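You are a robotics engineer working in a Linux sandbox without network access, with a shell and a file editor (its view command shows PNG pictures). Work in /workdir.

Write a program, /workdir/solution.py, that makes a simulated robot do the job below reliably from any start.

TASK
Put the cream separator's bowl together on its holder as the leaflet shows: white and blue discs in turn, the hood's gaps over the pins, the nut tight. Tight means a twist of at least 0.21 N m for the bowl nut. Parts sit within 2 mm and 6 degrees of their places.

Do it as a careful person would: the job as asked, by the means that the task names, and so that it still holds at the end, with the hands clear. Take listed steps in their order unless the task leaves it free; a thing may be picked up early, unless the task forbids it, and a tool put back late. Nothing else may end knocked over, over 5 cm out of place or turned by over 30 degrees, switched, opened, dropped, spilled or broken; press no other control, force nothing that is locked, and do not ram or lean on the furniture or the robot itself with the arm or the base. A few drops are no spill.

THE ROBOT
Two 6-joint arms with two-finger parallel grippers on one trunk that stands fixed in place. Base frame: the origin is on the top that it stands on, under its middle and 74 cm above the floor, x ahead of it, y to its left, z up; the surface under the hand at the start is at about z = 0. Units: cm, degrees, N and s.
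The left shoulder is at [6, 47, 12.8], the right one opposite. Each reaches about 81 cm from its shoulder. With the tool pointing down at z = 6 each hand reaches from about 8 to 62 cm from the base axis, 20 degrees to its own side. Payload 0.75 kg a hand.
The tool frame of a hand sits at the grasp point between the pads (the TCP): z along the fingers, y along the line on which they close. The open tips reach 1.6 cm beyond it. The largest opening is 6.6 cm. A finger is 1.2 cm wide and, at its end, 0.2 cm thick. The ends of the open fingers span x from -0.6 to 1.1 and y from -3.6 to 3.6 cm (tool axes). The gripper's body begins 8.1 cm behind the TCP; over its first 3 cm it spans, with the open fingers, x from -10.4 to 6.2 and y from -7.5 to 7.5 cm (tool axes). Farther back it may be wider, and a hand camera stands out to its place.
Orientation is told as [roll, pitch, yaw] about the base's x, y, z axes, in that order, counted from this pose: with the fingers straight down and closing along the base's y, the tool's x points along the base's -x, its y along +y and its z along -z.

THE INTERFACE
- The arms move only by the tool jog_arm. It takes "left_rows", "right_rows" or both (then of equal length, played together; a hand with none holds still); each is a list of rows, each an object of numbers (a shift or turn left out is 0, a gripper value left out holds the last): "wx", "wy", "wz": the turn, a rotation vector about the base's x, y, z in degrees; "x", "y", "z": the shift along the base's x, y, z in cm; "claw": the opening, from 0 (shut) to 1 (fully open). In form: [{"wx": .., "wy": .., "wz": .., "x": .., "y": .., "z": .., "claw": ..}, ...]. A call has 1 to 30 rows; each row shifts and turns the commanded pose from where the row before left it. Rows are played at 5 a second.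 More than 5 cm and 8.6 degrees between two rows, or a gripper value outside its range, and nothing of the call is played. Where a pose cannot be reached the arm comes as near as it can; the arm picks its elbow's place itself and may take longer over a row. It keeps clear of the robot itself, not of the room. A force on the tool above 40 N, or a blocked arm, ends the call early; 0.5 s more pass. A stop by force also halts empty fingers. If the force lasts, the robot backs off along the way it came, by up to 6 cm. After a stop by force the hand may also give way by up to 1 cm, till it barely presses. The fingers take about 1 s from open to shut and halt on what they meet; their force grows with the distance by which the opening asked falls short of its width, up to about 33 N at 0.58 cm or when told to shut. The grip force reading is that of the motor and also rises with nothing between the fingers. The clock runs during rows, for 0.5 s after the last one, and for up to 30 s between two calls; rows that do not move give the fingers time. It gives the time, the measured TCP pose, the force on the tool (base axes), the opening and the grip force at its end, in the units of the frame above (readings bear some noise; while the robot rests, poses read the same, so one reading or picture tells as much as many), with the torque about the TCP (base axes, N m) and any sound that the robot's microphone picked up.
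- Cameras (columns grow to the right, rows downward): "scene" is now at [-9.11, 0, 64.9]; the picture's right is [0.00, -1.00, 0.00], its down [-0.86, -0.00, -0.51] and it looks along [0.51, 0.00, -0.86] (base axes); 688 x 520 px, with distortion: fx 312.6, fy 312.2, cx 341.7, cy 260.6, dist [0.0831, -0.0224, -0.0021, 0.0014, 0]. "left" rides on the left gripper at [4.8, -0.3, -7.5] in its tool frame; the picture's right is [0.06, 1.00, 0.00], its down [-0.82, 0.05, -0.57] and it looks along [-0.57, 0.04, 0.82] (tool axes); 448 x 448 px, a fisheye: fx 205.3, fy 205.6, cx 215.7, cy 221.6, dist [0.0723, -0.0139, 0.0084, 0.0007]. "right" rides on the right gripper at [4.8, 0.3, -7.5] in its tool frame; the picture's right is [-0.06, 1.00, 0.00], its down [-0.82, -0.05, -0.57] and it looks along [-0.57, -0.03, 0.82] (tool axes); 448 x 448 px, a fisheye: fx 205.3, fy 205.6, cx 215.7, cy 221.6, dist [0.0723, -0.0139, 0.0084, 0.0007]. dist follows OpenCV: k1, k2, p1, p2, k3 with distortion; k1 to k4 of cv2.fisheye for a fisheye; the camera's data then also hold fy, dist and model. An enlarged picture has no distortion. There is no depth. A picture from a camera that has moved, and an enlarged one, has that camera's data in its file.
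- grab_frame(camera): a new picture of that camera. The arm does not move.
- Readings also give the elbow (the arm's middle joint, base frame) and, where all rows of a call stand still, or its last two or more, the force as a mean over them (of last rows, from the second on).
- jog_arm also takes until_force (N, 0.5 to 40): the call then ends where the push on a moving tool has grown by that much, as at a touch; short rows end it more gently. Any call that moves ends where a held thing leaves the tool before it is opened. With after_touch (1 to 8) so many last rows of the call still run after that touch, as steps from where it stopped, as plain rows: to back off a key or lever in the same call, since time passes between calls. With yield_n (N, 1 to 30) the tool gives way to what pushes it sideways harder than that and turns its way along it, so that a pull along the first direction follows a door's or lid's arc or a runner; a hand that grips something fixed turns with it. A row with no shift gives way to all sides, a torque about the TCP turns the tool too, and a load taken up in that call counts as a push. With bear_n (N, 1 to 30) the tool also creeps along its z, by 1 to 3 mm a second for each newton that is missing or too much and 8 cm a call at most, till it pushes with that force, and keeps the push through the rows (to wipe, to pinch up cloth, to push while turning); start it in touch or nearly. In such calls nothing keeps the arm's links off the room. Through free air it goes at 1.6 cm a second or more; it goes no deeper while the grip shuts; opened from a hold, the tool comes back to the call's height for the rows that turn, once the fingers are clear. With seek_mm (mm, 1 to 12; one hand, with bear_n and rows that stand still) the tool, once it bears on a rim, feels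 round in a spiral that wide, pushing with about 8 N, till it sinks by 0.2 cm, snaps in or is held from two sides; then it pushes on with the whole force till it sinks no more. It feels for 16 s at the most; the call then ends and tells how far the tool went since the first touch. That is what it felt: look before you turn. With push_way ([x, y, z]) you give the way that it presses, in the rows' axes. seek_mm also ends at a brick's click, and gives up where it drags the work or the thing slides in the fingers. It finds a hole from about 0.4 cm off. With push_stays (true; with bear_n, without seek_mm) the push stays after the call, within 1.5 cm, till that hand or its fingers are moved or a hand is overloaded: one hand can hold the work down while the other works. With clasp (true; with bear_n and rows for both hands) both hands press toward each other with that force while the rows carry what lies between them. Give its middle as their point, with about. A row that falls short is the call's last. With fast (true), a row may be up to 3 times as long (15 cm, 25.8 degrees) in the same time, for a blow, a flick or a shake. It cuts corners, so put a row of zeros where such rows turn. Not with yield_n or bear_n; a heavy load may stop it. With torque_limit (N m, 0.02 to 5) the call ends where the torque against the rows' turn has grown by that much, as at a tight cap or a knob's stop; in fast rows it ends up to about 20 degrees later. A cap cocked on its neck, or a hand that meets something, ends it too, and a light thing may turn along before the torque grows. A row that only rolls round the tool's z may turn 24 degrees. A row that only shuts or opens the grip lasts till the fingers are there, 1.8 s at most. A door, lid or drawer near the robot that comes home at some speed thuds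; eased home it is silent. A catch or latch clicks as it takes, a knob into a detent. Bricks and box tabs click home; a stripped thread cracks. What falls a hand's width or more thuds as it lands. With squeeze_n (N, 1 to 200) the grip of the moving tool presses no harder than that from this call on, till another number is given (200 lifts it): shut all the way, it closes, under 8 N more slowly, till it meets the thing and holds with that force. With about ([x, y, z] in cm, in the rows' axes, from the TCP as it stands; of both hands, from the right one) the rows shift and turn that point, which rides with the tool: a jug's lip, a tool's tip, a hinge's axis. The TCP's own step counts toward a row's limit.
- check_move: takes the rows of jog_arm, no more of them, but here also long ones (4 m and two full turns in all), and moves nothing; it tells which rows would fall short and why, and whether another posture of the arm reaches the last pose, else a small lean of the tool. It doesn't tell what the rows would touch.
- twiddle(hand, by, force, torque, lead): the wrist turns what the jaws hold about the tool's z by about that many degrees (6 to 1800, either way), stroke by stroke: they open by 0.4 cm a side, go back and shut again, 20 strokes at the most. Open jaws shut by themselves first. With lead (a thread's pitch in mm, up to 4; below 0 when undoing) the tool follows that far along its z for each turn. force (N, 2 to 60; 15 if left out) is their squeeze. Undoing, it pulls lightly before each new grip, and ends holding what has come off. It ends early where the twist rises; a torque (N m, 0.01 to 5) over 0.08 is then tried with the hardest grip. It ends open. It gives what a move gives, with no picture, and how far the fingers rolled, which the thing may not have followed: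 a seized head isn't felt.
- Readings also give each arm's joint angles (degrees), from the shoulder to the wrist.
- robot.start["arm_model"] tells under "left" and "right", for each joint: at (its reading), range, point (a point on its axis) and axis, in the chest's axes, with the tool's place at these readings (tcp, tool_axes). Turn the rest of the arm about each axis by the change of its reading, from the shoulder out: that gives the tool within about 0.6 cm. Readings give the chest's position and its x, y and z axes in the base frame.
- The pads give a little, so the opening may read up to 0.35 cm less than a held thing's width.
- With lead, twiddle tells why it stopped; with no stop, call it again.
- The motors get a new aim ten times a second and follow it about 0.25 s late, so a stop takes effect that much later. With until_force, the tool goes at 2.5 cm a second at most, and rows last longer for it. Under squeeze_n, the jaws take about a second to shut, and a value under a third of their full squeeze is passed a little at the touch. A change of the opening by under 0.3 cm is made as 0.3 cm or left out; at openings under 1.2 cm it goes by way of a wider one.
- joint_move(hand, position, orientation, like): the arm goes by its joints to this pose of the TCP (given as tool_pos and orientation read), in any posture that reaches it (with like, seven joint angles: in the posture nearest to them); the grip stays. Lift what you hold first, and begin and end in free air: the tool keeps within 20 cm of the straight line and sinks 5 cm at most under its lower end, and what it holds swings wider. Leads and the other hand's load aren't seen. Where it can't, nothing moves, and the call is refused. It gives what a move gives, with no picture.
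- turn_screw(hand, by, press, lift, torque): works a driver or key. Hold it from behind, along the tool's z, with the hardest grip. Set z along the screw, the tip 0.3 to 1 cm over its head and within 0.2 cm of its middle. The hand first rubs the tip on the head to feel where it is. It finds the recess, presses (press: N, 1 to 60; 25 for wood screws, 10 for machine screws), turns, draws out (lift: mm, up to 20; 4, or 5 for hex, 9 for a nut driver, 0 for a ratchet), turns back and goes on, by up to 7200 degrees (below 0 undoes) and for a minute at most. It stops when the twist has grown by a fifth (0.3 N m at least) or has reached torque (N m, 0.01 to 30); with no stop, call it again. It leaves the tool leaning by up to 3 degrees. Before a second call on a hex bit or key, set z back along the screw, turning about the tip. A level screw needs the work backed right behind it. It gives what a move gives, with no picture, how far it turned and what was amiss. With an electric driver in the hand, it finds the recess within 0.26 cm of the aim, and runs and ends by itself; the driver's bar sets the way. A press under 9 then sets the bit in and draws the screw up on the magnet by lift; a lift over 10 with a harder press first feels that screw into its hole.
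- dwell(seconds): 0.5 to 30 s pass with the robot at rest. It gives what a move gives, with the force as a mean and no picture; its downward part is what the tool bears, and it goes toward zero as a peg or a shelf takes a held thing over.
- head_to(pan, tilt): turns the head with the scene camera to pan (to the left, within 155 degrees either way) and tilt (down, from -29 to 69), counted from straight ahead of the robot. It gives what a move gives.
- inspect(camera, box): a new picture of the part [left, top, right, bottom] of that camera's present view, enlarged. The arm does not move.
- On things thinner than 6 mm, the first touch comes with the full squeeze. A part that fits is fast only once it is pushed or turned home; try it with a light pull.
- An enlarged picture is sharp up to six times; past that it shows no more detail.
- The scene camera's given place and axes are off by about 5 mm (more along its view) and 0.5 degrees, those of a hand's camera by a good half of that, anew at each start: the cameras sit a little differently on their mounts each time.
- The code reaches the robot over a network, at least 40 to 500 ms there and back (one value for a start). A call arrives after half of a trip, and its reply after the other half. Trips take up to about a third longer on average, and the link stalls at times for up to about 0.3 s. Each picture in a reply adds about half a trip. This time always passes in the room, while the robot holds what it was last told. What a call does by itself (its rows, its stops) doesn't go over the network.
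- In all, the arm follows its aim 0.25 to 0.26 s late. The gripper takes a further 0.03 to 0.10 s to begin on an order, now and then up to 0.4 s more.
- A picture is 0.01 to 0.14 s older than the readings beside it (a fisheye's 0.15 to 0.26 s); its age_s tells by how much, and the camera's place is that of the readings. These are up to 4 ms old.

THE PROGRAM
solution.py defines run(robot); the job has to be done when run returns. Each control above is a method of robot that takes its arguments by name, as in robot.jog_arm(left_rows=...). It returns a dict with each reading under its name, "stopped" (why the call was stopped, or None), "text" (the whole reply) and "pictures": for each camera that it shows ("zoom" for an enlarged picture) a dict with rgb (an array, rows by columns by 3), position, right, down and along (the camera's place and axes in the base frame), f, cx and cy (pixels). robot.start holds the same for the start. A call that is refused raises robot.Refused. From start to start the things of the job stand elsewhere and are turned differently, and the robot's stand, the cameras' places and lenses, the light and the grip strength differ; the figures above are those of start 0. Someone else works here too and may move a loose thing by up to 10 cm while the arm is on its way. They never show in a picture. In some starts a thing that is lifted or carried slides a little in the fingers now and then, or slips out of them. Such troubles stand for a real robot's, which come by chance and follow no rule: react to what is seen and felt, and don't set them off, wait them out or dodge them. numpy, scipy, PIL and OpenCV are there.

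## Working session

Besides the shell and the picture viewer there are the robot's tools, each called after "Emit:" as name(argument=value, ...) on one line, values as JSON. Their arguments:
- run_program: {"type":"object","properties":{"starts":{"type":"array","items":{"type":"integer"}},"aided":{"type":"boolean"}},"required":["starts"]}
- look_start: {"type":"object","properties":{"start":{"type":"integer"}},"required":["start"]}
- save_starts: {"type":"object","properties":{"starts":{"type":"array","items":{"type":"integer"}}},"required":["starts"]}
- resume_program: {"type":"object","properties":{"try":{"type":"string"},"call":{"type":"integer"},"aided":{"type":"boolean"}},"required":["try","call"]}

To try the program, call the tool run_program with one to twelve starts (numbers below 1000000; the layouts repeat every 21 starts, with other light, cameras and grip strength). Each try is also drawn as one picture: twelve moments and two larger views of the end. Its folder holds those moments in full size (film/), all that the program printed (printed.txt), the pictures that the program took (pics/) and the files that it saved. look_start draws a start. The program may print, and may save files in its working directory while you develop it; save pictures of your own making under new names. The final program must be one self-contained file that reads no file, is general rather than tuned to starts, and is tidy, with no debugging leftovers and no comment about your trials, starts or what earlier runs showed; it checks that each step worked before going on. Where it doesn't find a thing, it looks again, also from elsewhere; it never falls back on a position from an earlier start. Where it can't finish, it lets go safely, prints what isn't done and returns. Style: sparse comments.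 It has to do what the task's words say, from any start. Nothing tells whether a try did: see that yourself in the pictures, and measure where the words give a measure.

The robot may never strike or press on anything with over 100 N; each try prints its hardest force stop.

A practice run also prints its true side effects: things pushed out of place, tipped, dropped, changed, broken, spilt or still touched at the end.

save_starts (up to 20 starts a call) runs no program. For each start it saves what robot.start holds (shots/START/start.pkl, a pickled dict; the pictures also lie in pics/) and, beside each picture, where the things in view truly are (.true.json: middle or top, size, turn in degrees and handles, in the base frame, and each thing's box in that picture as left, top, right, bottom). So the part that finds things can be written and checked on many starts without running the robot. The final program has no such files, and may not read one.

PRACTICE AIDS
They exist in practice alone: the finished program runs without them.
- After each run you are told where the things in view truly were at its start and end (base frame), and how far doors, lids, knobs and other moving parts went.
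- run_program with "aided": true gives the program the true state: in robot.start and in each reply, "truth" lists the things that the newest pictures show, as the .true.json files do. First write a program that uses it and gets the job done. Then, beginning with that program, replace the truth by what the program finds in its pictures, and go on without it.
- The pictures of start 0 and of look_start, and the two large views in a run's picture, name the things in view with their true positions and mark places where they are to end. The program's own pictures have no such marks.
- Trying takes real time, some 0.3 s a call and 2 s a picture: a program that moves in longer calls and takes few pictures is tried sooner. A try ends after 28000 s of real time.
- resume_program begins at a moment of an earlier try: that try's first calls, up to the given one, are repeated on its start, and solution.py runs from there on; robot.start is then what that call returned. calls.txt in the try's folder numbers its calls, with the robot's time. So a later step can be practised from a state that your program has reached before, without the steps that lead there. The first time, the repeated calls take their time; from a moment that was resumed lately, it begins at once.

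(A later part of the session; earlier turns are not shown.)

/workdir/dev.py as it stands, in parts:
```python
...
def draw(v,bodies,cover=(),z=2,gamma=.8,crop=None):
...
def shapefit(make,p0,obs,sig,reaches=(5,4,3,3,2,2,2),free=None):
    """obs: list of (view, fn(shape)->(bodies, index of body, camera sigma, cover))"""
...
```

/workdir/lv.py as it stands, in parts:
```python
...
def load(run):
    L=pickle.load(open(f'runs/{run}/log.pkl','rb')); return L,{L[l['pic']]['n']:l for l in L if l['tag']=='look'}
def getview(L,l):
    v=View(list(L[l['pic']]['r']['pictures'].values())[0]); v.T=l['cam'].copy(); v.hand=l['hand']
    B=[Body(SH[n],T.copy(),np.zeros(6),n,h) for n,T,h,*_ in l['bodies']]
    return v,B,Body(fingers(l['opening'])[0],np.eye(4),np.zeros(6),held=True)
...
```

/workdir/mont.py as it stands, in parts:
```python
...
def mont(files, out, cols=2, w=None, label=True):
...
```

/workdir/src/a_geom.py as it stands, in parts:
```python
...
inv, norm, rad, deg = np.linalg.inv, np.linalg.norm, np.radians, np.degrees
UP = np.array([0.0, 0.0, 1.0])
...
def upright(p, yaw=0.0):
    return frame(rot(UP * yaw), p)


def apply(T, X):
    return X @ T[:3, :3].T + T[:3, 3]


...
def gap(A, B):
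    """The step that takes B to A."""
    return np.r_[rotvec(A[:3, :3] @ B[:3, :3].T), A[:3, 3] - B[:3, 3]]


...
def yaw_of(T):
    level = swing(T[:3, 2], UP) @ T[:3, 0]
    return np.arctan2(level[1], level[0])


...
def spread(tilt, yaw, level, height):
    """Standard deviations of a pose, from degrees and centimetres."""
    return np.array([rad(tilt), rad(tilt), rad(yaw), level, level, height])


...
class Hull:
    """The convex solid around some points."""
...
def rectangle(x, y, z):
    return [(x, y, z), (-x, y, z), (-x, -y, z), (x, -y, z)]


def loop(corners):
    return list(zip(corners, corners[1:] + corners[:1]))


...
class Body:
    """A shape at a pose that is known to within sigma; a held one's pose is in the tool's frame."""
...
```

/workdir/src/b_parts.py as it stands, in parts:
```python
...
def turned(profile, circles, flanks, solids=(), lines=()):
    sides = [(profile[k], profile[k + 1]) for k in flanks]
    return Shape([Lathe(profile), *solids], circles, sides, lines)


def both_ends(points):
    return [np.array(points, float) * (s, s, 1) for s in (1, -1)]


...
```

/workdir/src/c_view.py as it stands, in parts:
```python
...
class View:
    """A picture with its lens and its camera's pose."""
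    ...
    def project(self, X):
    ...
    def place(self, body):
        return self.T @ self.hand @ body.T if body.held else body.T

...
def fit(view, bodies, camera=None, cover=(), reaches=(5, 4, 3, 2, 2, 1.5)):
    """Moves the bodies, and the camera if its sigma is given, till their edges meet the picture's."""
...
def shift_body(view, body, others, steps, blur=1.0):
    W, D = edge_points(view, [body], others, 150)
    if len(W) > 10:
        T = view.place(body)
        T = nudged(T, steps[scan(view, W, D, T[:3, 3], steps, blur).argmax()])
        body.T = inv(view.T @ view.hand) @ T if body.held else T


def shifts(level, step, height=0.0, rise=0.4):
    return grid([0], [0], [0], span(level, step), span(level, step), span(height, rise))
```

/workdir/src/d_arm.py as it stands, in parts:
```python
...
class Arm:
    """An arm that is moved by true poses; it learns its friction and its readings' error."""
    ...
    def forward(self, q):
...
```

View /workdir/pics/a.png

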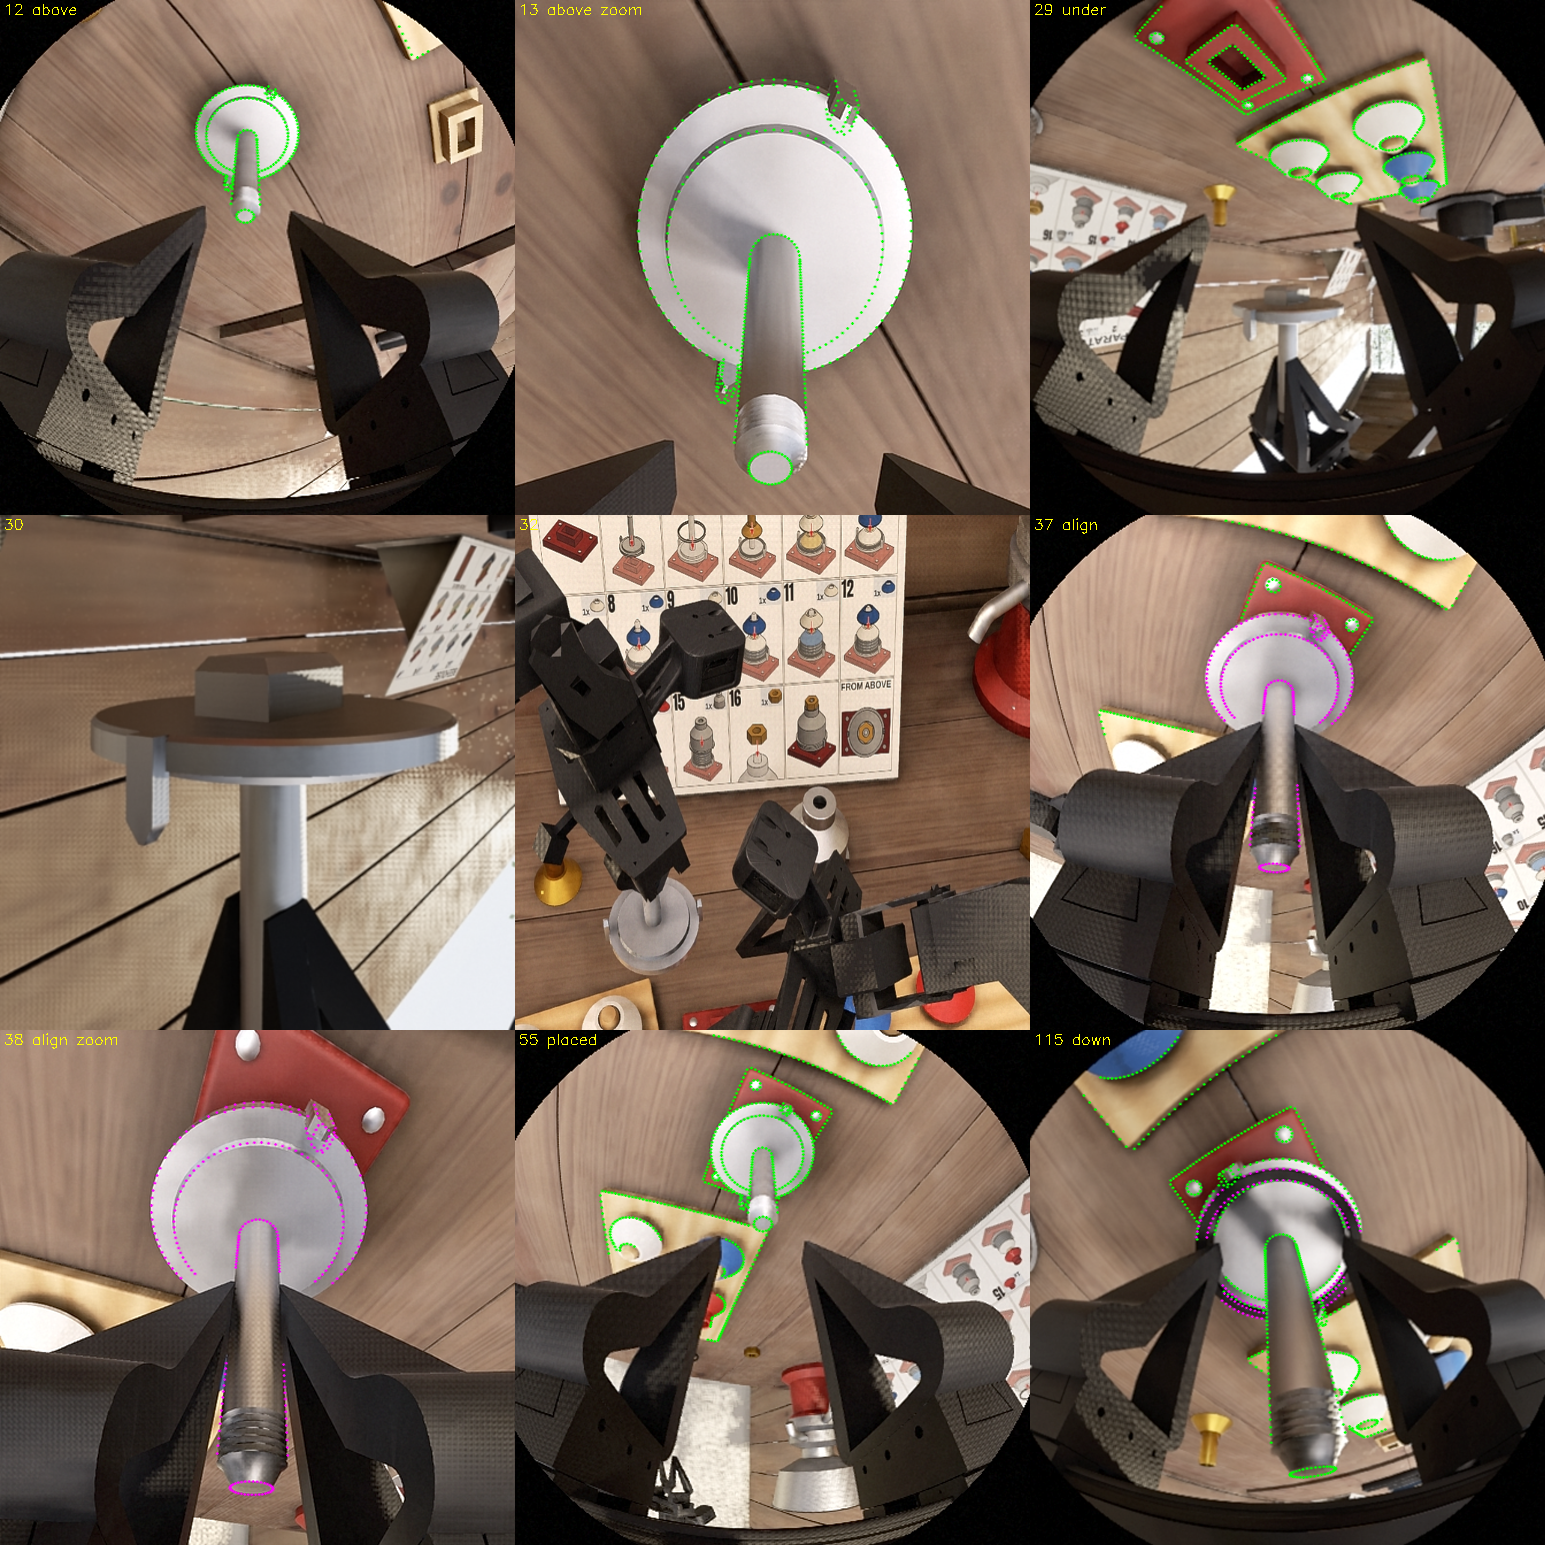

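```bash
cd /workdir; export OMP_NUM_THREADS=1; python3 kin2.py runs/006_start4 2>&1 | cut -c1-260; cat > t3.py <<'E'
from lv import *
L,K=load('008_start4')
M=[l for l in L if l['tag']=='move' and l['free']]
for sd in ('left','right'):
    print(sd)
    for l in [l for l in M if l['side']==sd][6:36]:
        print('%2d'%l['n'],'want',np.clip(l['aim']-l['q0'],-9.99,9.99),'miss',l['aim']-l['q'],'sag',l['sag'],'fr',l['fr'][:3],'%.2f'%norm(l['miss'][3:]))
    break
E
python3 t3.py
```

```text
left fk err [0.02 0.02 0.04]
['off'] [0.18 0.31 0.16 0.31 0.4  0.61]
       off [ 1.36  0.4  -0.05 -3.47 -0.75  0.95]
['off', 'tp'] [0.16 0.3  0.16 0.31 0.4  0.63]
       off [ 1.48  0.37 -0.36 -3.47 -0.42  1.06]       tp [-0.    0.11  0.19]
['off', 'tp', 'bp'] [0.17 0.3  0.16 0.32 0.39 0.63]
       off [ 1.14  0.52 -0.56 -3.47 -0.38  0.73]       tp [-0.02  0.11  0.17]       bp [-0.27 -0.07 -0.02]
['off', 'tp', 'back'] [0.12 0.22 0.13 0.33 0.41 0.4 ]
       off [ 1.46  0.45 -0.85 -3.45 -0.12  1.  ]       tp [0.09 0.07 0.37]       back [-0.19 -0.25 -0.32 -0.12 -0.15 -0.61]
['off', 'tp', 'back', 'bp'] [0.12 0.21 0.13 0.33 0.4  0.4 ]
       off [ 0.95  0.69 -1.53 -3.45  0.31  0.51]       tp [0.03 0.08 0.04]       back [-0.18 -0.28 -0.34 -0.11 -0.17 -0.62]       bp [-0.43 -0.08 -0.53]
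['off', 'tp', 'back', 'grav'] [0.12 0.22 0.13 0.33 0.41 0.4 ]
       off [ 1.45  0.48  0.16 -3.45 -0.12  1.  ]       tp [0.1  0.07 0.36]       back [-0.19 -0.24 -0.32 -0.12 -0.15 -0.61]       grav [-0.   -0.26 -0.16]
['off', 'tp', 'back', 'grav', 'bp', 'br', 'tr'] [0.12 0.18 0.15 0.32 0.36 0.38]
       off [ 0.42  0.91 -0.16 -2.65  0.11  0.15]       tp [-0.02  0.06 -0.17]       back [-0.18 -0.25 -0.29 -0.11 -0.17 -0.63]       grav [-0.1  -0.35 -0.86]       bp [-0.31  0.19 -0.59]       br [ 1.01 -0.37 -0.42]       tr [ 0.07  0.04 -0.15]
right fk err [0.02 0.02 0.03]
['off'] [0.2  0.43 0.21 0.45 0.44 0.69]
       off [-0.62 -0.71  0.03  1.16  0.83 -1.78]
['off', 'tp'] [0.17 0.4  0.19 0.45 0.43 0.72]
       off [-0.48 -0.35 -1.18  1.17  1.63 -1.67]       tp [ 0.36 -0.13  0.38]
['off', 'tp', 'bp'] [0.16 0.38 0.19 0.45 0.44 0.74]
       off [-0.99 -0.24 -2.01  1.17  2.32 -2.19]       tp [ 0.31 -0.2   0.15]       bp [-0.42  0.11 -0.58]
['off', 'tp', 'back'] [0.14 0.23 0.17 0.45 0.41 0.44]
       off [-0.25 -0.32 -0.38  1.13  0.76 -1.52]       tp [ 0.31 -0.18 -0.01]       back [-0.32 -0.48 -0.7   0.02 -0.16 -0.54]
['off', 'tp', 'back', 'bp'] [0.14 0.22 0.17 0.45 0.42 0.43]
       off [-0.61 -0.11 -0.96  1.13  1.1  -1.89]       tp [ 0.25 -0.2  -0.23]       back [-0.3  -0.5  -0.69  0.01 -0.13 -0.55]       bp [-0.33 -0.01 -0.39]
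['off', 'tp', 'back', 'grav'] [0.15 0.22 0.15 0.48 0.38 0.44]
       off [-0.25 -0.78 -1.3   1.13  0.93 -1.53]       tp [ 0.28 -0.17  0.11]       back [-0.32 -0.51 -0.68 -0.   -0.14 -0.55]       grav [0.06 0.22 0.67]
['off', 'tp', 'back', 'grav', 'bp', 'br', 'tr'] [0.14 0.22 0.15 0.46 0.34 0.41]
       off [-0.21 -1.53 -1.83  0.81  1.4  -0.82]       tp [ 0.23 -0.21  0.01]       back [-0.28 -0.55 -0.69 -0.06 -0.09 -0.58]       grav [0.07 0.28 1.01]       bp [-0.23  0.15 -0.13]       br [-0.46  0.88 -0.21]       tr [ 0.06 -0.46 -0.82]
left
 2 want [-0.26  0.68 -0.68  0.66 -0.37 -0.49] miss [-0.   -0.08 -0.17  0.15  0.37 -0.34] sag [-0.31  0.43 -0.69  0.69 -0.22 -0.28] fr [0.28 0.62 0.48] 0.13
 2 want [-0.   -0.08 -0.17  0.15  0.37 -0.34] miss [ 0.04 -0.12  0.23 -0.13 -0.24  0.01] sag [-0.32  0.39 -0.77  0.76 -0.04 -0.45] fr [0.28 0.6  0.5 ] 0.03
 5 want [ 0.   -3.09 -3.8   0.92  6.61 -2.17] miss [ 0.02 -0.81  0.46  0.02 -0.22 -0.24] sag [-0.3   0.33 -0.65  0.7  -0.16 -0.44] fr [0.28 0.62 0.47] 0.38
35 want [ 9.99  5.06 -9.99  9.99  9.99 -9.99] miss [ 0.72 -0.65  0.58 -1.67 -0.68  0.76] sag [-0.29 -0.32 -0.28  0.71 -0.27 -0.56] fr [0.28 0.67 0.42] 0.27
11 want [ 5.27  9.99 -0.68 -1.58 -9.99  0.42] miss [ 0.08  0.73 -1.34 -0.61  1.02  0.81] sag [ 0.28 -0.84  0.18 -0.63 -0.81  0.04] fr [0.32 0.62 0.38] 0.23
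 2 want [ 0.44 -0.34  0.75 -1.64 -1.18  2.24] miss [ 0.21 -0.36  0.53 -0.3  -0.53  0.79] sag [ 0.32 -0.26 -0.89 -1.12  0.01  0.69] fr [0.33 0.67 0.33] 0.14
 2 want [ 0.21 -0.36  0.53 -0.3  -0.53  0.79] miss [ 0.07 -0.32 -0.01 -0.25  0.3   0.21] sag [ 0.42 -0.44 -0.47 -1.27 -0.42  1.33] fr [0.36 0.71 0.38] 0.30
 2 want [ 0.07 -0.32 -0.01 -0.25  0.3   0.21] miss [ 0.01 -0.13 -0.18 -0.09  0.29 -0.02] sag [ 0.46 -0.6  -0.47 -1.4  -0.27  1.43] fr [0.38 0.76 0.38] 0.21
 2 want [ 0.01 -0.13 -0.18 -0.09  0.29 -0.02] miss [-0.28 -0.1  -0.07  0.39 -0.03 -0.34] sag [ 0.46 -0.66 -0.54 -1.44 -0.12  1.42] fr [0.38 0.78 0.36] 0.22
 2 want [ 0.   -0.6   0.26 -0.14  0.29  0.12] miss [-0.04 -0.1   0.17  0.22 -0.2  -0.49] sag [ 0.32 -0.71 -0.57 -1.25 -0.14  1.3 ] fr [0.33 0.79 0.37] 0.03
 2 want [ 0.1   1.07 -1.89  0.04  1.46 -0.21] miss [ 0.07 -0.08  0.08 -0.3  -0.26 -0.07] sag [ 0.3  -0.77 -0.49 -1.14 -0.24  0.91] fr [0.33 0.81 0.4 ] 0.08
 2 want [ 0.07 -0.08  0.08 -0.3  -0.26 -0.07] miss [-0.08 -0.1   0.17  0.32 -0.13 -0.17] sag [ 0.34 -0.8  -0.45 -1.29 -0.37  0.87] fr [0.34 0.8  0.39] 0.03
 7 want [ 0.   -2.23 -9.63  0.07  9.99 -0.18] miss [ 0.03  0.42  0.18 -0.01  0.09 -0.  ] sag [ 0.3  -0.83 -0.37 -1.13 -0.43  0.78] fr [0.33 0.8  0.41] 0.54
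49 want [-9.99 -9.99  9.99  1.3   9.99 -1.14] miss [ 0.25  0.91  1.14  0.17 -0.42 -0.01] sag [ 0.32 -0.49 -0.28 -1.13 -0.39  0.78] fr [0.33 0.75 0.39] 0.99
35 want [ 9.99  9.99 -9.99  0.16 -9.99  0.02] miss [-0.06 -0.44 -1.05 -0.23  0.16  0.36] sag [ 0.44  0.23  0.63 -1.05 -0.73  0.78] fr [0.3  0.71 0.43] 1.15
 3 want [-0.34  0.57 -1.27  0.19 -0.35 -0.1 ] miss [ 0.16  0.02 -0.46 -0.27  0.36  0.61] sag [ 0.41 -0.12 -0.21 -1.06 -0.65  0.9 ] fr [0.29 0.66 0.39] 0.26
 2 want [ 0.16  0.02 -0.46 -0.27  0.36  0.61] miss [-0.09 -0.01 -0.22 -0.02  0.28 -0.07] sag [ 0.49 -0.11 -0.57 -1.19 -0.46  1.39] fr [0.26 0.67 0.43] 0.14
 2 want [-0.09 -0.01 -0.22 -0.02  0.28 -0.07] miss [ 0.01 -0.07  0.18 -0.09 -0.06  0.14] sag [ 0.45 -0.11 -0.69 -1.21 -0.32  1.36] fr [0.25 0.67 0.46] 0.08
 4 want [ 0.01  2.28  2.55 -0.06 -4.79  0.09] miss [-0.01  0.03  0.03 -0.17 -0.    0.01] sag [ 0.45 -0.14 -0.6  -1.25 -0.35  1.43] fr [0.25 0.66 0.44] 0.07
 5 want [-0.   -3.04 -3.3  -0.06  6.35  0.08] miss [ 0.09 -0.38  0.19  0.31  0.02 -0.76] sag [ 0.44 -0.13 -0.58 -1.33 -0.35  1.43] fr [0.25 0.66 0.44] 0.29
25 want [ 9.99  3.2  -9.99  0.02  9.99 -0.48] miss [-0.05 -0.32  0.17 -0.06 -0.07 -0.16] sag [ 0.47 -0.32 -0.49 -1.18 -0.34  0.82] fr [0.24 0.71 0.41] 0.23
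 2 want [ 0.29 -1.    1.3  -0.69 -0.98  0.32] miss [ 0.03 -0.39  0.2  -0.11  0.13  0.02] sag [ 0.45 -0.48 -0.4  -1.21 -0.37  0.74] fr [0.24 0.66 0.44] 0.27
 2 want [ 0.03 -0.39  0.2  -0.11  0.13  0.02] miss [ 0.03 -0.01 -0.19 -0.12  0.23  0.03] sag [ 0.47 -0.67 -0.3  -1.27 -0.31  0.75] fr [0.24 0.71 0.47] 0.10
 2 want [ 0.03 -0.01 -0.19 -0.12  0.23  0.03] miss [-0.02  0.05  0.19  0.27 -0.3   0.  ] sag [ 0.48 -0.68 -0.4  -1.32 -0.19  0.76] fr [0.25 0.71 0.44] 0.16
 2 want [-0.02  0.05  0.19  0.27 -0.3   0.  ] miss [-0.01  0.11  0.08 -0.03 -0.05  0.04] sag [ 0.47 -0.65 -0.31 -1.19 -0.35  0.77] fr [0.24 0.7  0.41] 0.15
 2 want [ 0.08 -0.25  0.66 -0.21 -0.48  0.09] miss [-0.16 -0.21  0.38  0.16 -0.24 -0.17] sag [ 0.47 -0.64 -0.27 -1.2  -0.37  0.79] fr [0.24 0.7  0.43] 0.12
 2 want [-0.16 -0.21  0.38  0.16 -0.24 -0.17] miss [-0.13 -0.1   0.1   0.04 -0.17 -0.09] sag [ 0.39 -0.74 -0.07 -1.12 -0.49  0.7 ] fr [0.22 0.73 0.47] 0.13
 2 want [-0.13 -0.1   0.1   0.04 -0.17 -0.09] miss [-0.01 -0.08  0.06 -0.01 -0.15  0.04] sag [ 0.33 -0.79 -0.02 -1.11 -0.58  0.66] fr [0.24 0.75 0.49] 0.06
 6 want [-0.   -2.6  -7.25 -0.09  9.85  0.17] miss [ 0.14  0.51 -0.35 -0.34  0.01  0.2 ] sag [ 0.33 -0.83  0.   -1.11 -0.65  0.68] fr [0.24 0.76 0.49] 0.31
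14 want [-8.   -9.99  9.99 -1.03 -9.99  1.11] miss [ 0.25  0.74 -0.65 -0.42  0.24  0.82] sag [ 0.35 -0.42 -0.17 -1.28 -0.65  0.78] fr [0.24 0.71 0.54] 0.35
```

```bash
cd /workdir; export OMP_NUM_THREADS=1; cat > t3.py <<'E'
from lv import *
class Rb: pass
def feats(A,q,lead):
    T,J=A.forward(q); Ji=inv(J); F={}
    F['dp']=-Ji[:,3:]; F['dr']=-Ji[:,:3]@T[:3,:3]*rad(1)
    F['fr']=np.diag(lead); F['c']=np.eye(6)
    Jr=J/rad(1); g=np.array([0,0,-1.])
    tool=np.stack([Jr[3:].T@g/50,Jr[:3].T@np.cross(T[:3,0],g)/10,Jr[:3].T@np.cross(T[:3,2],g)/10,Jr[:3].T@np.cross(T[:3,1],g)/10],1)
    up=np.sin(rad(q[1]+0)); 
    F['g1']=np.c_[tool[:,:3]*np.eye(6)[1][:,None],np.eye(6)[1]*up]
    F['g2']=tool[:,:3]*np.eye(6)[2][:,None]
    F['g3']=tool[:,1:3]*np.eye(6)[3][:,None]; F['g4']=tool[:,1:3]*np.eye(6)[4][:,None]; F['g5']=tool[:,1:2]*np.eye(6)[5][:,None]
    F['ff']=(np.eye(6)*lead*abs(tool[:,0]))[:,1:3]
    return F
for run in sys.argv[1:]:
  L,K=load(run); rb=Rb(); rb.start=L[0]['r']
  M=[l for l in L if l['tag']=='move' and l['free']]
  for sd in ('left','right'):
    A=Arm(rb,sd); D=[l for l in M if l['side']==sd]; print(run,sd,len(D),A.first[:3,3],rb.start[sd+'_orientation'])
    Fs=[feats(A,l['q'],np.sign(l['lead'])) for l in D]; y=np.concatenate([l['c']-l['q'] for l in D])
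    ok=np.concatenate([(abs(l['lead'])>.99)&((l['q']-l['q0'])*l['lead']>.15) for l in D]).astype(float); big=np.concatenate([[l['n']>3]*6 for l in D])
    for keys in (['fr','c'],['fr','dp','dr'],['fr','dp','dr','g1','g2','g3','g4','g5'],['fr','dp','dr','g1','g2','g3','g4','g5','ff','c']):
        X=np.vstack([np.hstack([F[k] for k in keys]) for F in Fs]); x=np.linalg.solve((X.T*ok)@X+.02*np.eye(X.shape[1]),(X.T*ok)@y); r=((y-X@x)*ok).reshape(-1,6)
        f=lambda m:np.sqrt(((r*m.reshape(-1,6))**2).sum(0)/(ok*m).reshape(-1,6).sum(0))
        print(' ',keys,'big',f(big),'small',f(~big)); i=0; print('     ',end='')
        for k in keys: n=Fs[0][k].shape[1]; print(k,x[i:i+n],end=' '); i+=n
        print()
E
python3 t3.py 008_start4 008_start0
```

```text
008_start4 left 128 [32.58 13.52 21.49] [1.0, 0.8, -0.3]
  ['fr', 'c'] big [0.28 0.68 0.51 0.96 0.49 0.93] small [0.33 0.79 0.29 0.67 0.49 0.89]
     fr [0.17 0.82 0.43 0.23 0.08 0.38] c [ 0.48  0.03 -0.43 -1.33 -0.58  1.18] 
  ['fr', 'dp', 'dr'] big [0.2  0.77 0.5  0.3  0.48 0.32] small [0.17 0.81 0.5  0.28 0.35 0.35]
     fr [0.25 0.71 0.4  0.11 0.08 0.28] dp [-0.04  0.11  0.36] dr [ 0.87 -0.11 -0.11] 
  ['fr', 'dp', 'dr', 'g1', 'g2', 'g3', 'g4', 'g5'] big [0.12 0.25 0.26 0.12 0.27 0.24] small [0.1  0.2  0.22 0.24 0.17 0.34]
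     fr [0.22 0.69 0.4  0.1  0.06 0.25] dp [ 0.01 -0.01  0.88] dr [ 0.92 -0.8  -0.03] g1 [-1.12 -1.82  0.33 -0.45] g2 [-0.9   0.49 -0.75] g3 [0.66 0.78] g4 [ 0.6 -0.5] g5 [-0.18] 
  ['fr', 'dp', 'dr', 'g1', 'g2', 'g3', 'g4', 'g5', 'ff', 'c'] big [0.11 0.21 0.26 0.13 0.27 0.25] small [0.1  0.15 0.22 0.23 0.17 0.33]
     fr [0.21 0.19 0.28 0.1  0.06 0.26] dp [ 0.03 -0.    0.92] dr [ 0.85 -0.83  0.02] g1 [ 0.01 -0.56  0.55 -1.24] g2 [-0.5  -0.23 -0.25] g3 [-0.42  0.2 ] g4 [ 1.44 -0.74] g5 [-0.23] ff [0.54 0.19] c [ 0.03 -0.77 -0.36 -0.15  0.11  0.01] 
008_start4 right 137 [ 32.72 -13.07  23.5 ] [-1.0, 0.7, 0.3]
  ['fr', 'c'] big [0.47 2.18 0.84 3.11 2.48 3.54] small [0.51 2.27 0.69 0.96 2.21 1.28]
     fr [0.3  0.94 0.34 0.16 0.43 0.44] c [ 0.65  1.57  0.23 -2.26 -2.03  2.47] 
  ['fr', 'dp', 'dr'] big [0.33 1.74 0.73 1.15 2.02 1.13] small [0.26 1.92 0.64 0.61 1.7  0.64]
     fr [ 0.27  0.59  0.28 -0.04  0.11  0.18] dp [-0.22 -0.06  1.38] dr [-1.1  -0.88 -0.39] 
  ['fr', 'dp', 'dr', 'g1', 'g2', 'g3', 'g4', 'g5'] big [0.39 1.57 0.78 0.93 1.85 0.83] small [0.36 1.6  0.55 0.57 1.6  0.63]
     fr [ 0.24  0.39  0.26 -0.    0.02  0.21] dp [-0.    0.04  1.83] dr [-1.1  -1.81 -0.16] g1 [-1.36  2.06  5.39 -0.78] g2 [-0.65  1.04  3.53] g3 [ 9.21 -9.7 ] g4 [  2.95 -15.12] g5 [6.43] 
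  ['fr', 'dp', 'dr', 'g1', 'g2', 'g3', 'g4', 'g5', 'ff', 'c'] big [0.45 1.47 0.91 0.87 1.83 0.81] small [0.36 1.55 0.59 0.6  1.57 0.57]
     fr [ 0.24 -0.13  0.59 -0.    0.    0.2 ] dp [ 0.25 -0.08  2.01] dr [-0.63 -1.94 -0.18] g1 [ 2.78 -7.18 -2.88 -3.65] g2 [ 0.92 -2.08  2.83] g3 [ 9.18 -7.82] g4 [  4.33 -13.68] g5 [5.74] ff [ 0.73 -0.57] c [-0.4  -3.85 -1.44 -0.71  0.28  0.13] 
008_start0 left 29 [36.48 20.26 21.5 ] [0.8, 0.9, -0.2]
  ['fr', 'c'] big [0.53 0.71 0.53 0.32 0.77 0.65] small [0.66 0.74 0.62 0.28 0.62 0.66]
     fr [ 0.21  0.59  0.65  0.03  0.23 -0.07] c [ 0.81  0.01 -0.14 -1.08 -0.71  1.08] 
  ['fr', 'dp', 'dr'] big [0.36 0.79 0.23 0.24 0.45 0.22] small [0.17 0.91 0.48 0.22 0.2  0.18]
     fr [0.18 0.54 0.49 0.05 0.12 0.01] dp [0.11 0.2  0.31] dr [ 0.77 -0.09 -0.21] 
  ['fr', 'dp', 'dr', 'g1', 'g2', 'g3', 'g4', 'g5'] big [0.21 0.25 0.28 0.16 0.25 0.21] small [0.11 0.32 0.25 0.15 0.13 0.16]
     fr [0.16 0.58 0.47 0.07 0.12 0.02] dp [ 0.   -0.02  0.75] dr [ 0.73 -0.75  0.01] g1 [-0.92 -0.12 -0.48 -0.57] g2 [-0.93  0.02 -0.33] g3 [-0.44  0.18] g4 [ 1.26 -0.35] g5 [-0.] 
  ['fr', 'dp', 'dr', 'g1', 'g2', 'g3', 'g4', 'g5', 'ff', 'c'] big [0.21 0.14 0.26 0.16 0.25 0.2 ] small [0.11 0.17 0.25 0.15 0.13 0.16]
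     fr [0.15 0.05 1.06 0.07 0.12 0.02] dp [0.03 0.01 0.64] dr [ 0.57 -0.82  0.04] g1 [-1.02 -0.09 -0.27 -0.43] g2 [-0.38  0.08 -0.16] g3 [-0.3   0.14] g4 [ 0.09 -0.2 ] g5 [0.] ff [ 0.68 -0.89] c [ 0.05 -0.   -0.1  -0.15 -0.45  0.06] 
008_start0 right 22 [ 33.41 -10.78  21.47] [-0.9, 0.8, 0.5]
  ['fr', 'c'] big [0.19 0.62 0.68 3.29 0.92 3.7 ] small [0.09 0.6  0.37 2.26 0.71 2.5 ]
     fr [0.17 0.86 0.56 0.96 0.08 1.52] c [ 0.78  0.61  0.4  -2.92 -1.19  3.36] 
  ['fr', 'dp', 'dr'] big [0.15 0.44 0.67 0.62 0.41 0.64] small [0.04 0.68 0.49 0.18 0.47 0.13]
     fr [0.15 0.6  0.54 0.05 0.15 0.06] dp [0.09 0.1  0.8 ] dr [-1.19 -0.81  0.12] 
  ['fr', 'dp', 'dr', 'g1', 'g2', 'g3', 'g4', 'g5'] big [0.22 0.44 0.69 0.49 0.24 0.55] small [0.06 0.34 0.4  0.28 0.18 0.15]
     fr [0.11 0.65 0.61 0.09 0.12 0.08] dp [0.2  0.1  0.85] dr [-1.21 -1.06  0.14] g1 [-0.48 -0.39 -0.52 -0.27] g2 [-0.4  -0.07 -1.01] g3 [ 1.49 -0.43] g4 [ 4.89 -1.56] g5 [0.14] 
  ['fr', 'dp', 'dr', 'g1', 'g2', 'g3', 'g4', 'g5', 'ff', 'c'] big [0.17 0.44 0.63 0.37 0.24 0.53] small [0.06 0.17 0.39 0.16 0.15 0.12]
     fr [ 0.14  0.24  0.3   0.03  0.11 -0.01] dp [0.1  0.16 0.7 ] dr [-1.64 -1.12  0.36] g1 [-0.98  0.27  0.47  0.12] g2 [ 0.18 -1.72 -2.37] g3 [0.87 0.07] g4 [-1.16 -1.57] g5 [0.05] ff [0.7  0.52] c [-0.25  0.43 -0.17  0.68 -1.   -0.3 ] 
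```

```bash
cd /workdir; export OMP_NUM_THREADS=1; cat > t4.py <<'E'
from lv import *
class Rb: pass
for run,last in (('008_start4',266),('008_start0',66)):
  L,K=load(run); rb=Rb(); rb.start=L[0]['r']
  for sd in ('left','right'):
    A=Arm(rb,sd); o=None
    for n,l in K.items():
        if l['side']!=sd or 'zoom' in l['what'] or n>last or np.allclose(l['cam'],l['T0']): continue
        if o is None: o=l['offset']
        g=gap(l['cam']@l['hand'],A.forward(l['q']+o)[0]); 
        if n%2 or l['what']!='align': print(sd[0],n,'%-7s'%l['what'],(l['cam']@l['hand'])[:3,3].round(),'rot',deg(g[:3]),'pos',g[3:],sum(b[4] for b in l['bodies'] if not b[2]))
E
python3 t4.py
```

```text
l 3 first   [26. -5. 13.] rot [ 0.  0. -0.] pos [ 0. -0.  0.] 552
l 37 align   [26. -5. 10.] rot [0.49 0.56 0.02] pos [ 0.04 -0.07  0.06] 168
l 43 align   [27. -5.  9.] rot [ 0.16  0.75 -0.19] pos [ 0.23 -0.19 -0.18] 173
l 45 align   [26. -5. 10.] rot [-0.54  0.65 -0.19] pos [ 0.21  0.09 -0.13] 181
l 50 in      [27. -5.  8.] rot [-0.65  0.71 -0.24] pos [ 0.21  0.11 -0.12] 180
l 52 in2     [27. -5.  8.] rot [ 0.28  0.73 -0.16] pos [ 0.21 -0.19 -0.17] 180
l 55 placed  [27. -5. 15.] rot [-0.21  0.11 -0.1 ] pos [ 0.12 -0.04 -0.2 ] 551
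l 133 align   [27. -5. 17.] rot [-0.12  0.53 -0.17] pos [ 0.28 -0.11 -0.23] 449
l 144 mid     [26. -4. 13.] rot [-0.48 -0.04 -0.15] pos [ 0.09 -0.05 -0.14] 414
l 146 down    [26. -5.  9.] rot [-0.49  0.06 -0.07] pos [ 0.11  0.02 -0.14] 528
l 149 placed  [26. -4. 15.] rot [-0.27  0.06 -0.06] pos [ 0.16 -0.08 -0.19] 767
l 151 above   [29.  8.  7.] rot [-0.22  0.08  0.16] pos [ 0.03  0.02 -0.09] 564
l 154 at      [29.  7.  3.] rot [-0.21  0.16  0.13] pos [ 0.05  0.02 -0.09] 484
l 159 lifted  [29.  7.  7.] rot [-0.14  0.25  0.1 ] pos [ 0.07  0.04 -0.12] 300
l 161 align   [27. -5. 13.] rot [-0.31 -0.09 -0.14] pos [ 0.11 -0.15 -0.17] 569
l 165 align   [26. -5. 14.] rot [-0.28 -0.02 -0.21] pos [ 0.12 -0.13 -0.19] 561
l 167 down    [26. -5.  6.] rot [-0.35 -0.04 -0.03] pos [ 0.11  0.03 -0.15] 542
l 170 placed  [26. -5. 15.] rot [-0.11 -0.08 -0.08] pos [ 0.15 -0.13 -0.09] 698
l 172 above   [18. 15.  8.] rot [-0.28 -0.07  0.07] pos [-0.17 -0.1  -0.02] 788
l 182 lifted  [19. 15.  8.] rot [-0.16 -0.16  0.06] pos [-0.09 -0.06 -0.11] 567
l 189 align   [26. -5. 14.] rot [-0.07 -0.07 -0.1 ] pos [ 0.12 -0.15 -0.08] 500
l 191 down    [26. -5.  6.] rot [-0.    0.28  0.07] pos [ 0.16 -0.05 -0.06] 522
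l 194 placed  [27. -5. 15.] rot [-0.12  0.13 -0.15] pos [ 0.13 -0.09 -0.15] 698
l 196 above   [19.  6.  7.] rot [-0.15  0.    0.2 ] pos [-0.01 -0.11 -0.06] 796
l 204 lifted  [20.  6.  8.] rot [-0.12  0.07  0.18] pos [ 0.01 -0.08 -0.07] 523
l 211 align   [26. -5. 13.] rot [-0.09 -0.21 -0.12] pos [ 0.1  -0.18 -0.12] 505
l 221 align   [26. -5. 14.] rot [-0.14 -0.07 -0.18] pos [ 0.1  -0.15 -0.16] 483
l 229 placed  [26. -5. 15.] rot [ 0.05 -0.18 -0.13] pos [ 0.08 -0.02  0.05] 700
l 231 above   [17. 24.  8.] rot [-0.16 -0.17  0.06] pos [-0.16 -0.14 -0.08] 639
l 237 at      [17. 24.  3.] rot [-0.27 -0.18  0.  ] pos [-0.13 -0.11 -0.11] 665
l 244 lifted  [17. 24.  7.] rot [-0.1  -0.31  0.04] pos [-0.12 -0.2  -0.11] 468
l 251 align   [27. -5. 14.] rot [-0.14 -0.5  -0.05] pos [-0.02 -0.12 -0.12] 509
l 266 placed  [27. -5. 14.] rot [-0.08 -0.29  0.1 ] pos [-0.04 -0.1  -0.08] 671
r 8 first   [26. -5. 13.] rot [-0. -0. -0.] pos [ 0. -0. -0.] 533
r 29 under   [24. -5. 13.] rot [-0.08 -0.16 -0.81] pos [0.05 0.12 0.23] 588
r 79 align   [27. -5. 14.] rot [-0.7  -0.3  -0.15] pos [ 0.06 -0.03  0.2 ] 634
r 89 align   [27. -5. 15.] rot [-0.68 -0.18 -0.19] pos [ 0.07 -0.05  0.2 ] 629
r 95 align   [26. -5.  7.] rot [-0.62 -0.03  0.05] pos [0.02 0.04 0.18] 583
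r 99 align   [27. -5.  6.] rot [-0.65 -0.22 -0.1 ] pos [0.01 0.02 0.16] 560
r 109 align   [27. -5.  6.] rot [-0.67 -0.13 -0.05] pos [0.02 0.03 0.18] 581
r 115 down    [27. -5.  5.] rot [-0.48 -0.    0.02] pos [ 0.   -0.    0.14] 551
r 118 placed  [27. -5. 14.] rot [-0.54 -0.24 -0.13] pos [ 0.1  -0.11  0.18] 751
l 4 first   [26. -6. 14.] rot [ 0.  0. -0.] pos [ 0. -0. -0.] 624
l 39 align   [26. -5. 10.] rot [0.27 0.48 0.16] pos [ 0.07 -0.12  0.16] 180
l 45 align   [27. -5.  9.] rot [ 0.19  0.89 -0.57] pos [0.11 0.07 0.11] 161
l 55 align   [27. -5. 10.] rot [0.35 1.59 0.32] pos [ 0.28 -0.12  0.39] 193
l 61 in      [27. -5.  8.] rot [0.6  1.59 0.18] pos [ 0.26 -0.2   0.35] 191
l 63 in2     [26. -5.  8.] rot [0.27 0.62 0.27] pos [ 0.13 -0.2   0.2 ] 182
l 66 placed  [27. -5. 15.] rot [ 0.    0.95 -0.3 ] pos [0.21 0.2  0.24] 626
r 9 first   [25. -5. 13.] rot [-0.  0.  0.] pos [-0.  0.  0.] 643
r 31 under   [24. -5. 13.] rot [-0.29 -0.4  -0.23] pos [-0.01 -0.17 -0.11] 555
```

```bash
cd /workdir; export OMP_NUM_THREADS=1; rm -f pics/a.png; python3 - <<'E'
from lv import *
ims=[]
def pic(L,n): return list([l for l in L if l['tag']=='call' and l['n']==n][0]['r']['pictures'].values())[0]['rgb'][...,::-1]
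L4,K4=load('008_start4'); L0,K0=load('008_start0')
def crop(im,c,h): return cv2.resize((255*(cv2.getRectSubPix(np.ascontiguousarray(im),(2*h,2*h),c)/255.)**.7).astype(np.uint8),(400,400),interpolation=cv2.INTER_CUBIC)
ims+=[crop(pic(L4,30),(130,230),80),crop(pic(L4,30),(235,190),100),crop(pic(L0,32),(224,224),200)]
for L,K,ns in ((L4,K4,(13,23,38)),(L0,K0,(15,25,40))):
    for n in ns:
        v,B,c=getview(L,K[n]); P=[apply(v.place(B[0]),np.array([k*3.85,0,2.4])) for k in (1,-1)]; P.sort(key=lambda p:norm(p-v.T[:3,3]))
        ims.append(crop(v.rgb[...,::-1],tuple(map(float,v.project(P[0]))),45))
v,B,c=getview(L4,K4[13]); ims.append(crop(v.rgb[...,::-1],(222,385),55))
v,B,c=getview(L4,K4[38]); ims.append(crop(v.rgb[...,::-1],(222,360),55))
ims.append(crop(pic(L0,15),(224,224),224))
mont(ims,'pics/a.png',4)
E
```

```text
(no output)
```

View /workdir/pics/a.png

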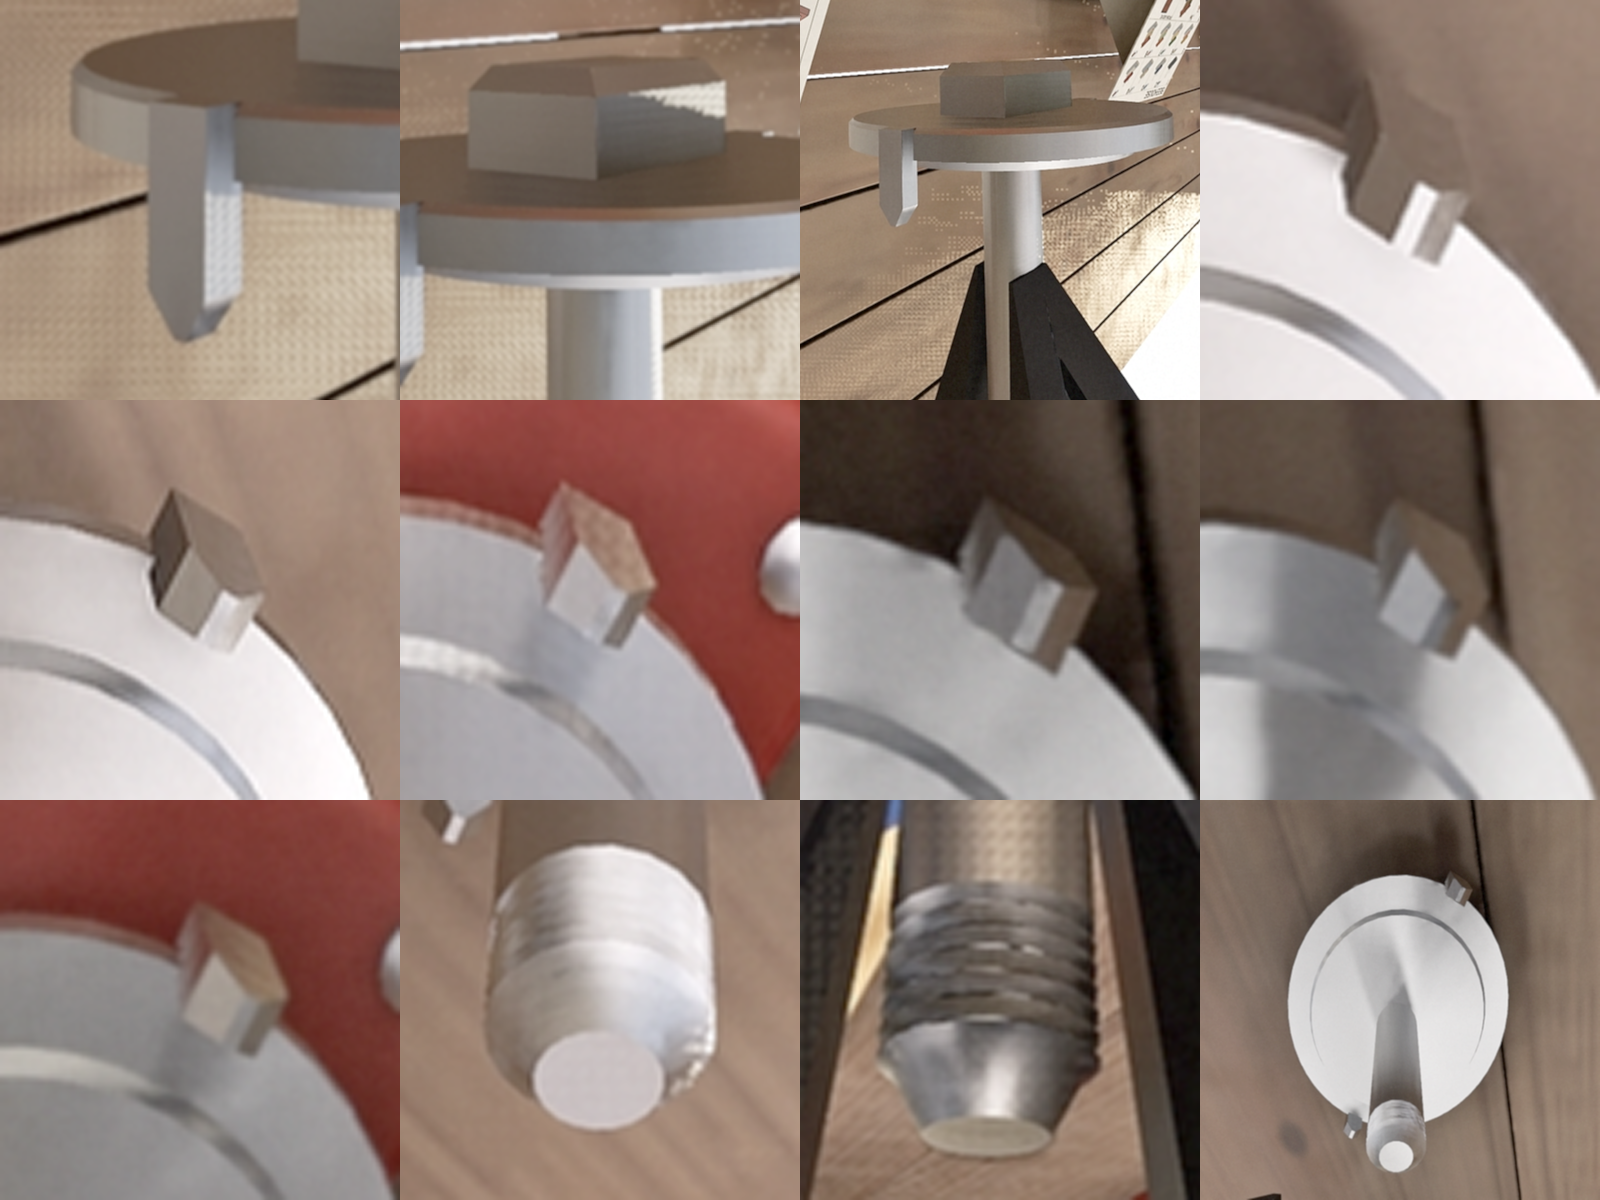

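```bash
cd /workdir; export OMP_NUM_THREADS=1; rm -f pics/a.png; cat > t5.py <<'E'
from lv import *
names='zb zp rs zs ri ro hw zsh hf zt ztip rtip bx by ch zc'.split()
def make(p):
    zb,zp,rs,zs,ri,ro,hw,zsh,hf,zt,ztip,rtip,bx,by,ch,zc=p
    PIN=[(r,y,z) for r in (ri,ro) for y,z in ((hw,zb),(hw,zsh),(hf,zt),(-hf,zt),(-hw,zsh),(-hw,zb))]
    E=[(0,1),(1,2),(3,4),(4,5),(6,7),(7,8),(9,10),(10,11),(1,7),(2,8),(3,9),(4,10),(2,3),(8,9),(6,11),(0,6),(5,11)]
    lines=[l for a,b in E for l in both_ends([PIN[a],PIN[b]])]
    boss=rectangle(bx,by,zb)+rectangle(bx,by,ch)+rectangle(bx-ch,by-ch,0)
    lines+=loop(boss[:4])+loop(boss[4:8])+loop(boss[8:])+[(boss[k],boss[k+4]) for k in range(4)]
    return turned([(3.8,zb),(3.8,zp),(rs,zp),(rs,zs),(.7,zs),(.7,zc),(rtip,ztip)],[(3.8,zp,zp-zb),(rs,zs,zs-zp),(.7,zs),(rtip,ztip)],[0,4,5],[Hull(q) for q in both_ends(PIN)]+[Hull(boss)],lines)
p0=[1.2,1.8,3.0,2.1,3.6,4.1,.3,2.9,.08,3.3,10.6,.4,1.5,.9,.25,10.1]
obs=[]
for run,ns,side in (('008_start4',(13,23,38),(29,30,19)),('008_start0',(15,25,40),(31,32,25))):
    L,K=load(run)
    for n in ns:
        v,B,c=getview(L,K[n]); B[0].sigma=spread(3,3,.5,.5); obs.append((v,B,[0],None,[c]))
    v0,_,c=getview(L,K[side[0]]); call=[l for l in L if l['tag']=='call' and l['n']==side[1]][0]; v=View(call['r']['pictures']['zoom']); v.T=v0.T
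    t=[t for t in call['r']['truth'] if t['name']=='bowl base'][0]; b=Body(make(p0),upright(np.array(t['centre'])-[0,0,5.3],rad(t['yaw'])),spread(3,3,.5,.5))
    shift_body(v,b,[],shifts(.5,.04,.5,.04),2); fit(v,[b],reaches=(10,8,6,4)); obs.append((v,[b],[0],None,[]))
sig=np.full(len(p0),.1); sig[10]=.001
p,s=shapefit(make,p0,obs,sig,reaches=(6,5,4,3,3,2,2,2,2),free=[0,1,2,3,4,5])
print(dict(zip(names,p.round(2).tolist()))); print(s); print([o[1][0].support for o in obs],[deg(yaw_of(o[0].place(o[1][0]))) for o in obs])
mont([draw(o[0],o[1],o[4],z=2,crop=(apply(o[0].place(o[1][0]),UP*1.8),300)) for o in (obs[0],obs[3],obs[4],obs[5])],'pics/a.png',2)
E
python3 t5.py
```

```text
{'zb': 1.21, 'zp': 1.82, 'rs': 2.95, 'zs': 2.12, 'ri': 3.7, 'ro': 4.12, 'hw': 0.3, 'zsh': 2.91, 'hf': 0.07, 'zt': 3.3, 'ztip': 10.6, 'rtip': 0.39, 'bx': 1.51, 'by': 0.9, 'ch': 0.31, 'zc': 10.02}
[0.   0.01 0.   0.   0.01 0.01 0.   0.02 0.01 0.02 0.   0.   0.01 0.   0.   0.02]
[np.float64(0.7620192307692307), np.float64(0.7837837837837838), np.float64(0.8695652173913043), np.float64(0.7588357588357588), np.float64(0.7486187845303868), np.float64(0.7636363636363637), np.float64(0.7216117216117216), np.float64(0.7819253438113949)] [np.float64(-147.37543474793955), np.float64(-147.58234727900296), np.float64(89.35009088953524), np.float64(93.55751604791962), np.float64(50.034910859511555), np.float64(49.78944412873452), np.float64(90.95906222262653), np.float64(94.79791066168093)]
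```

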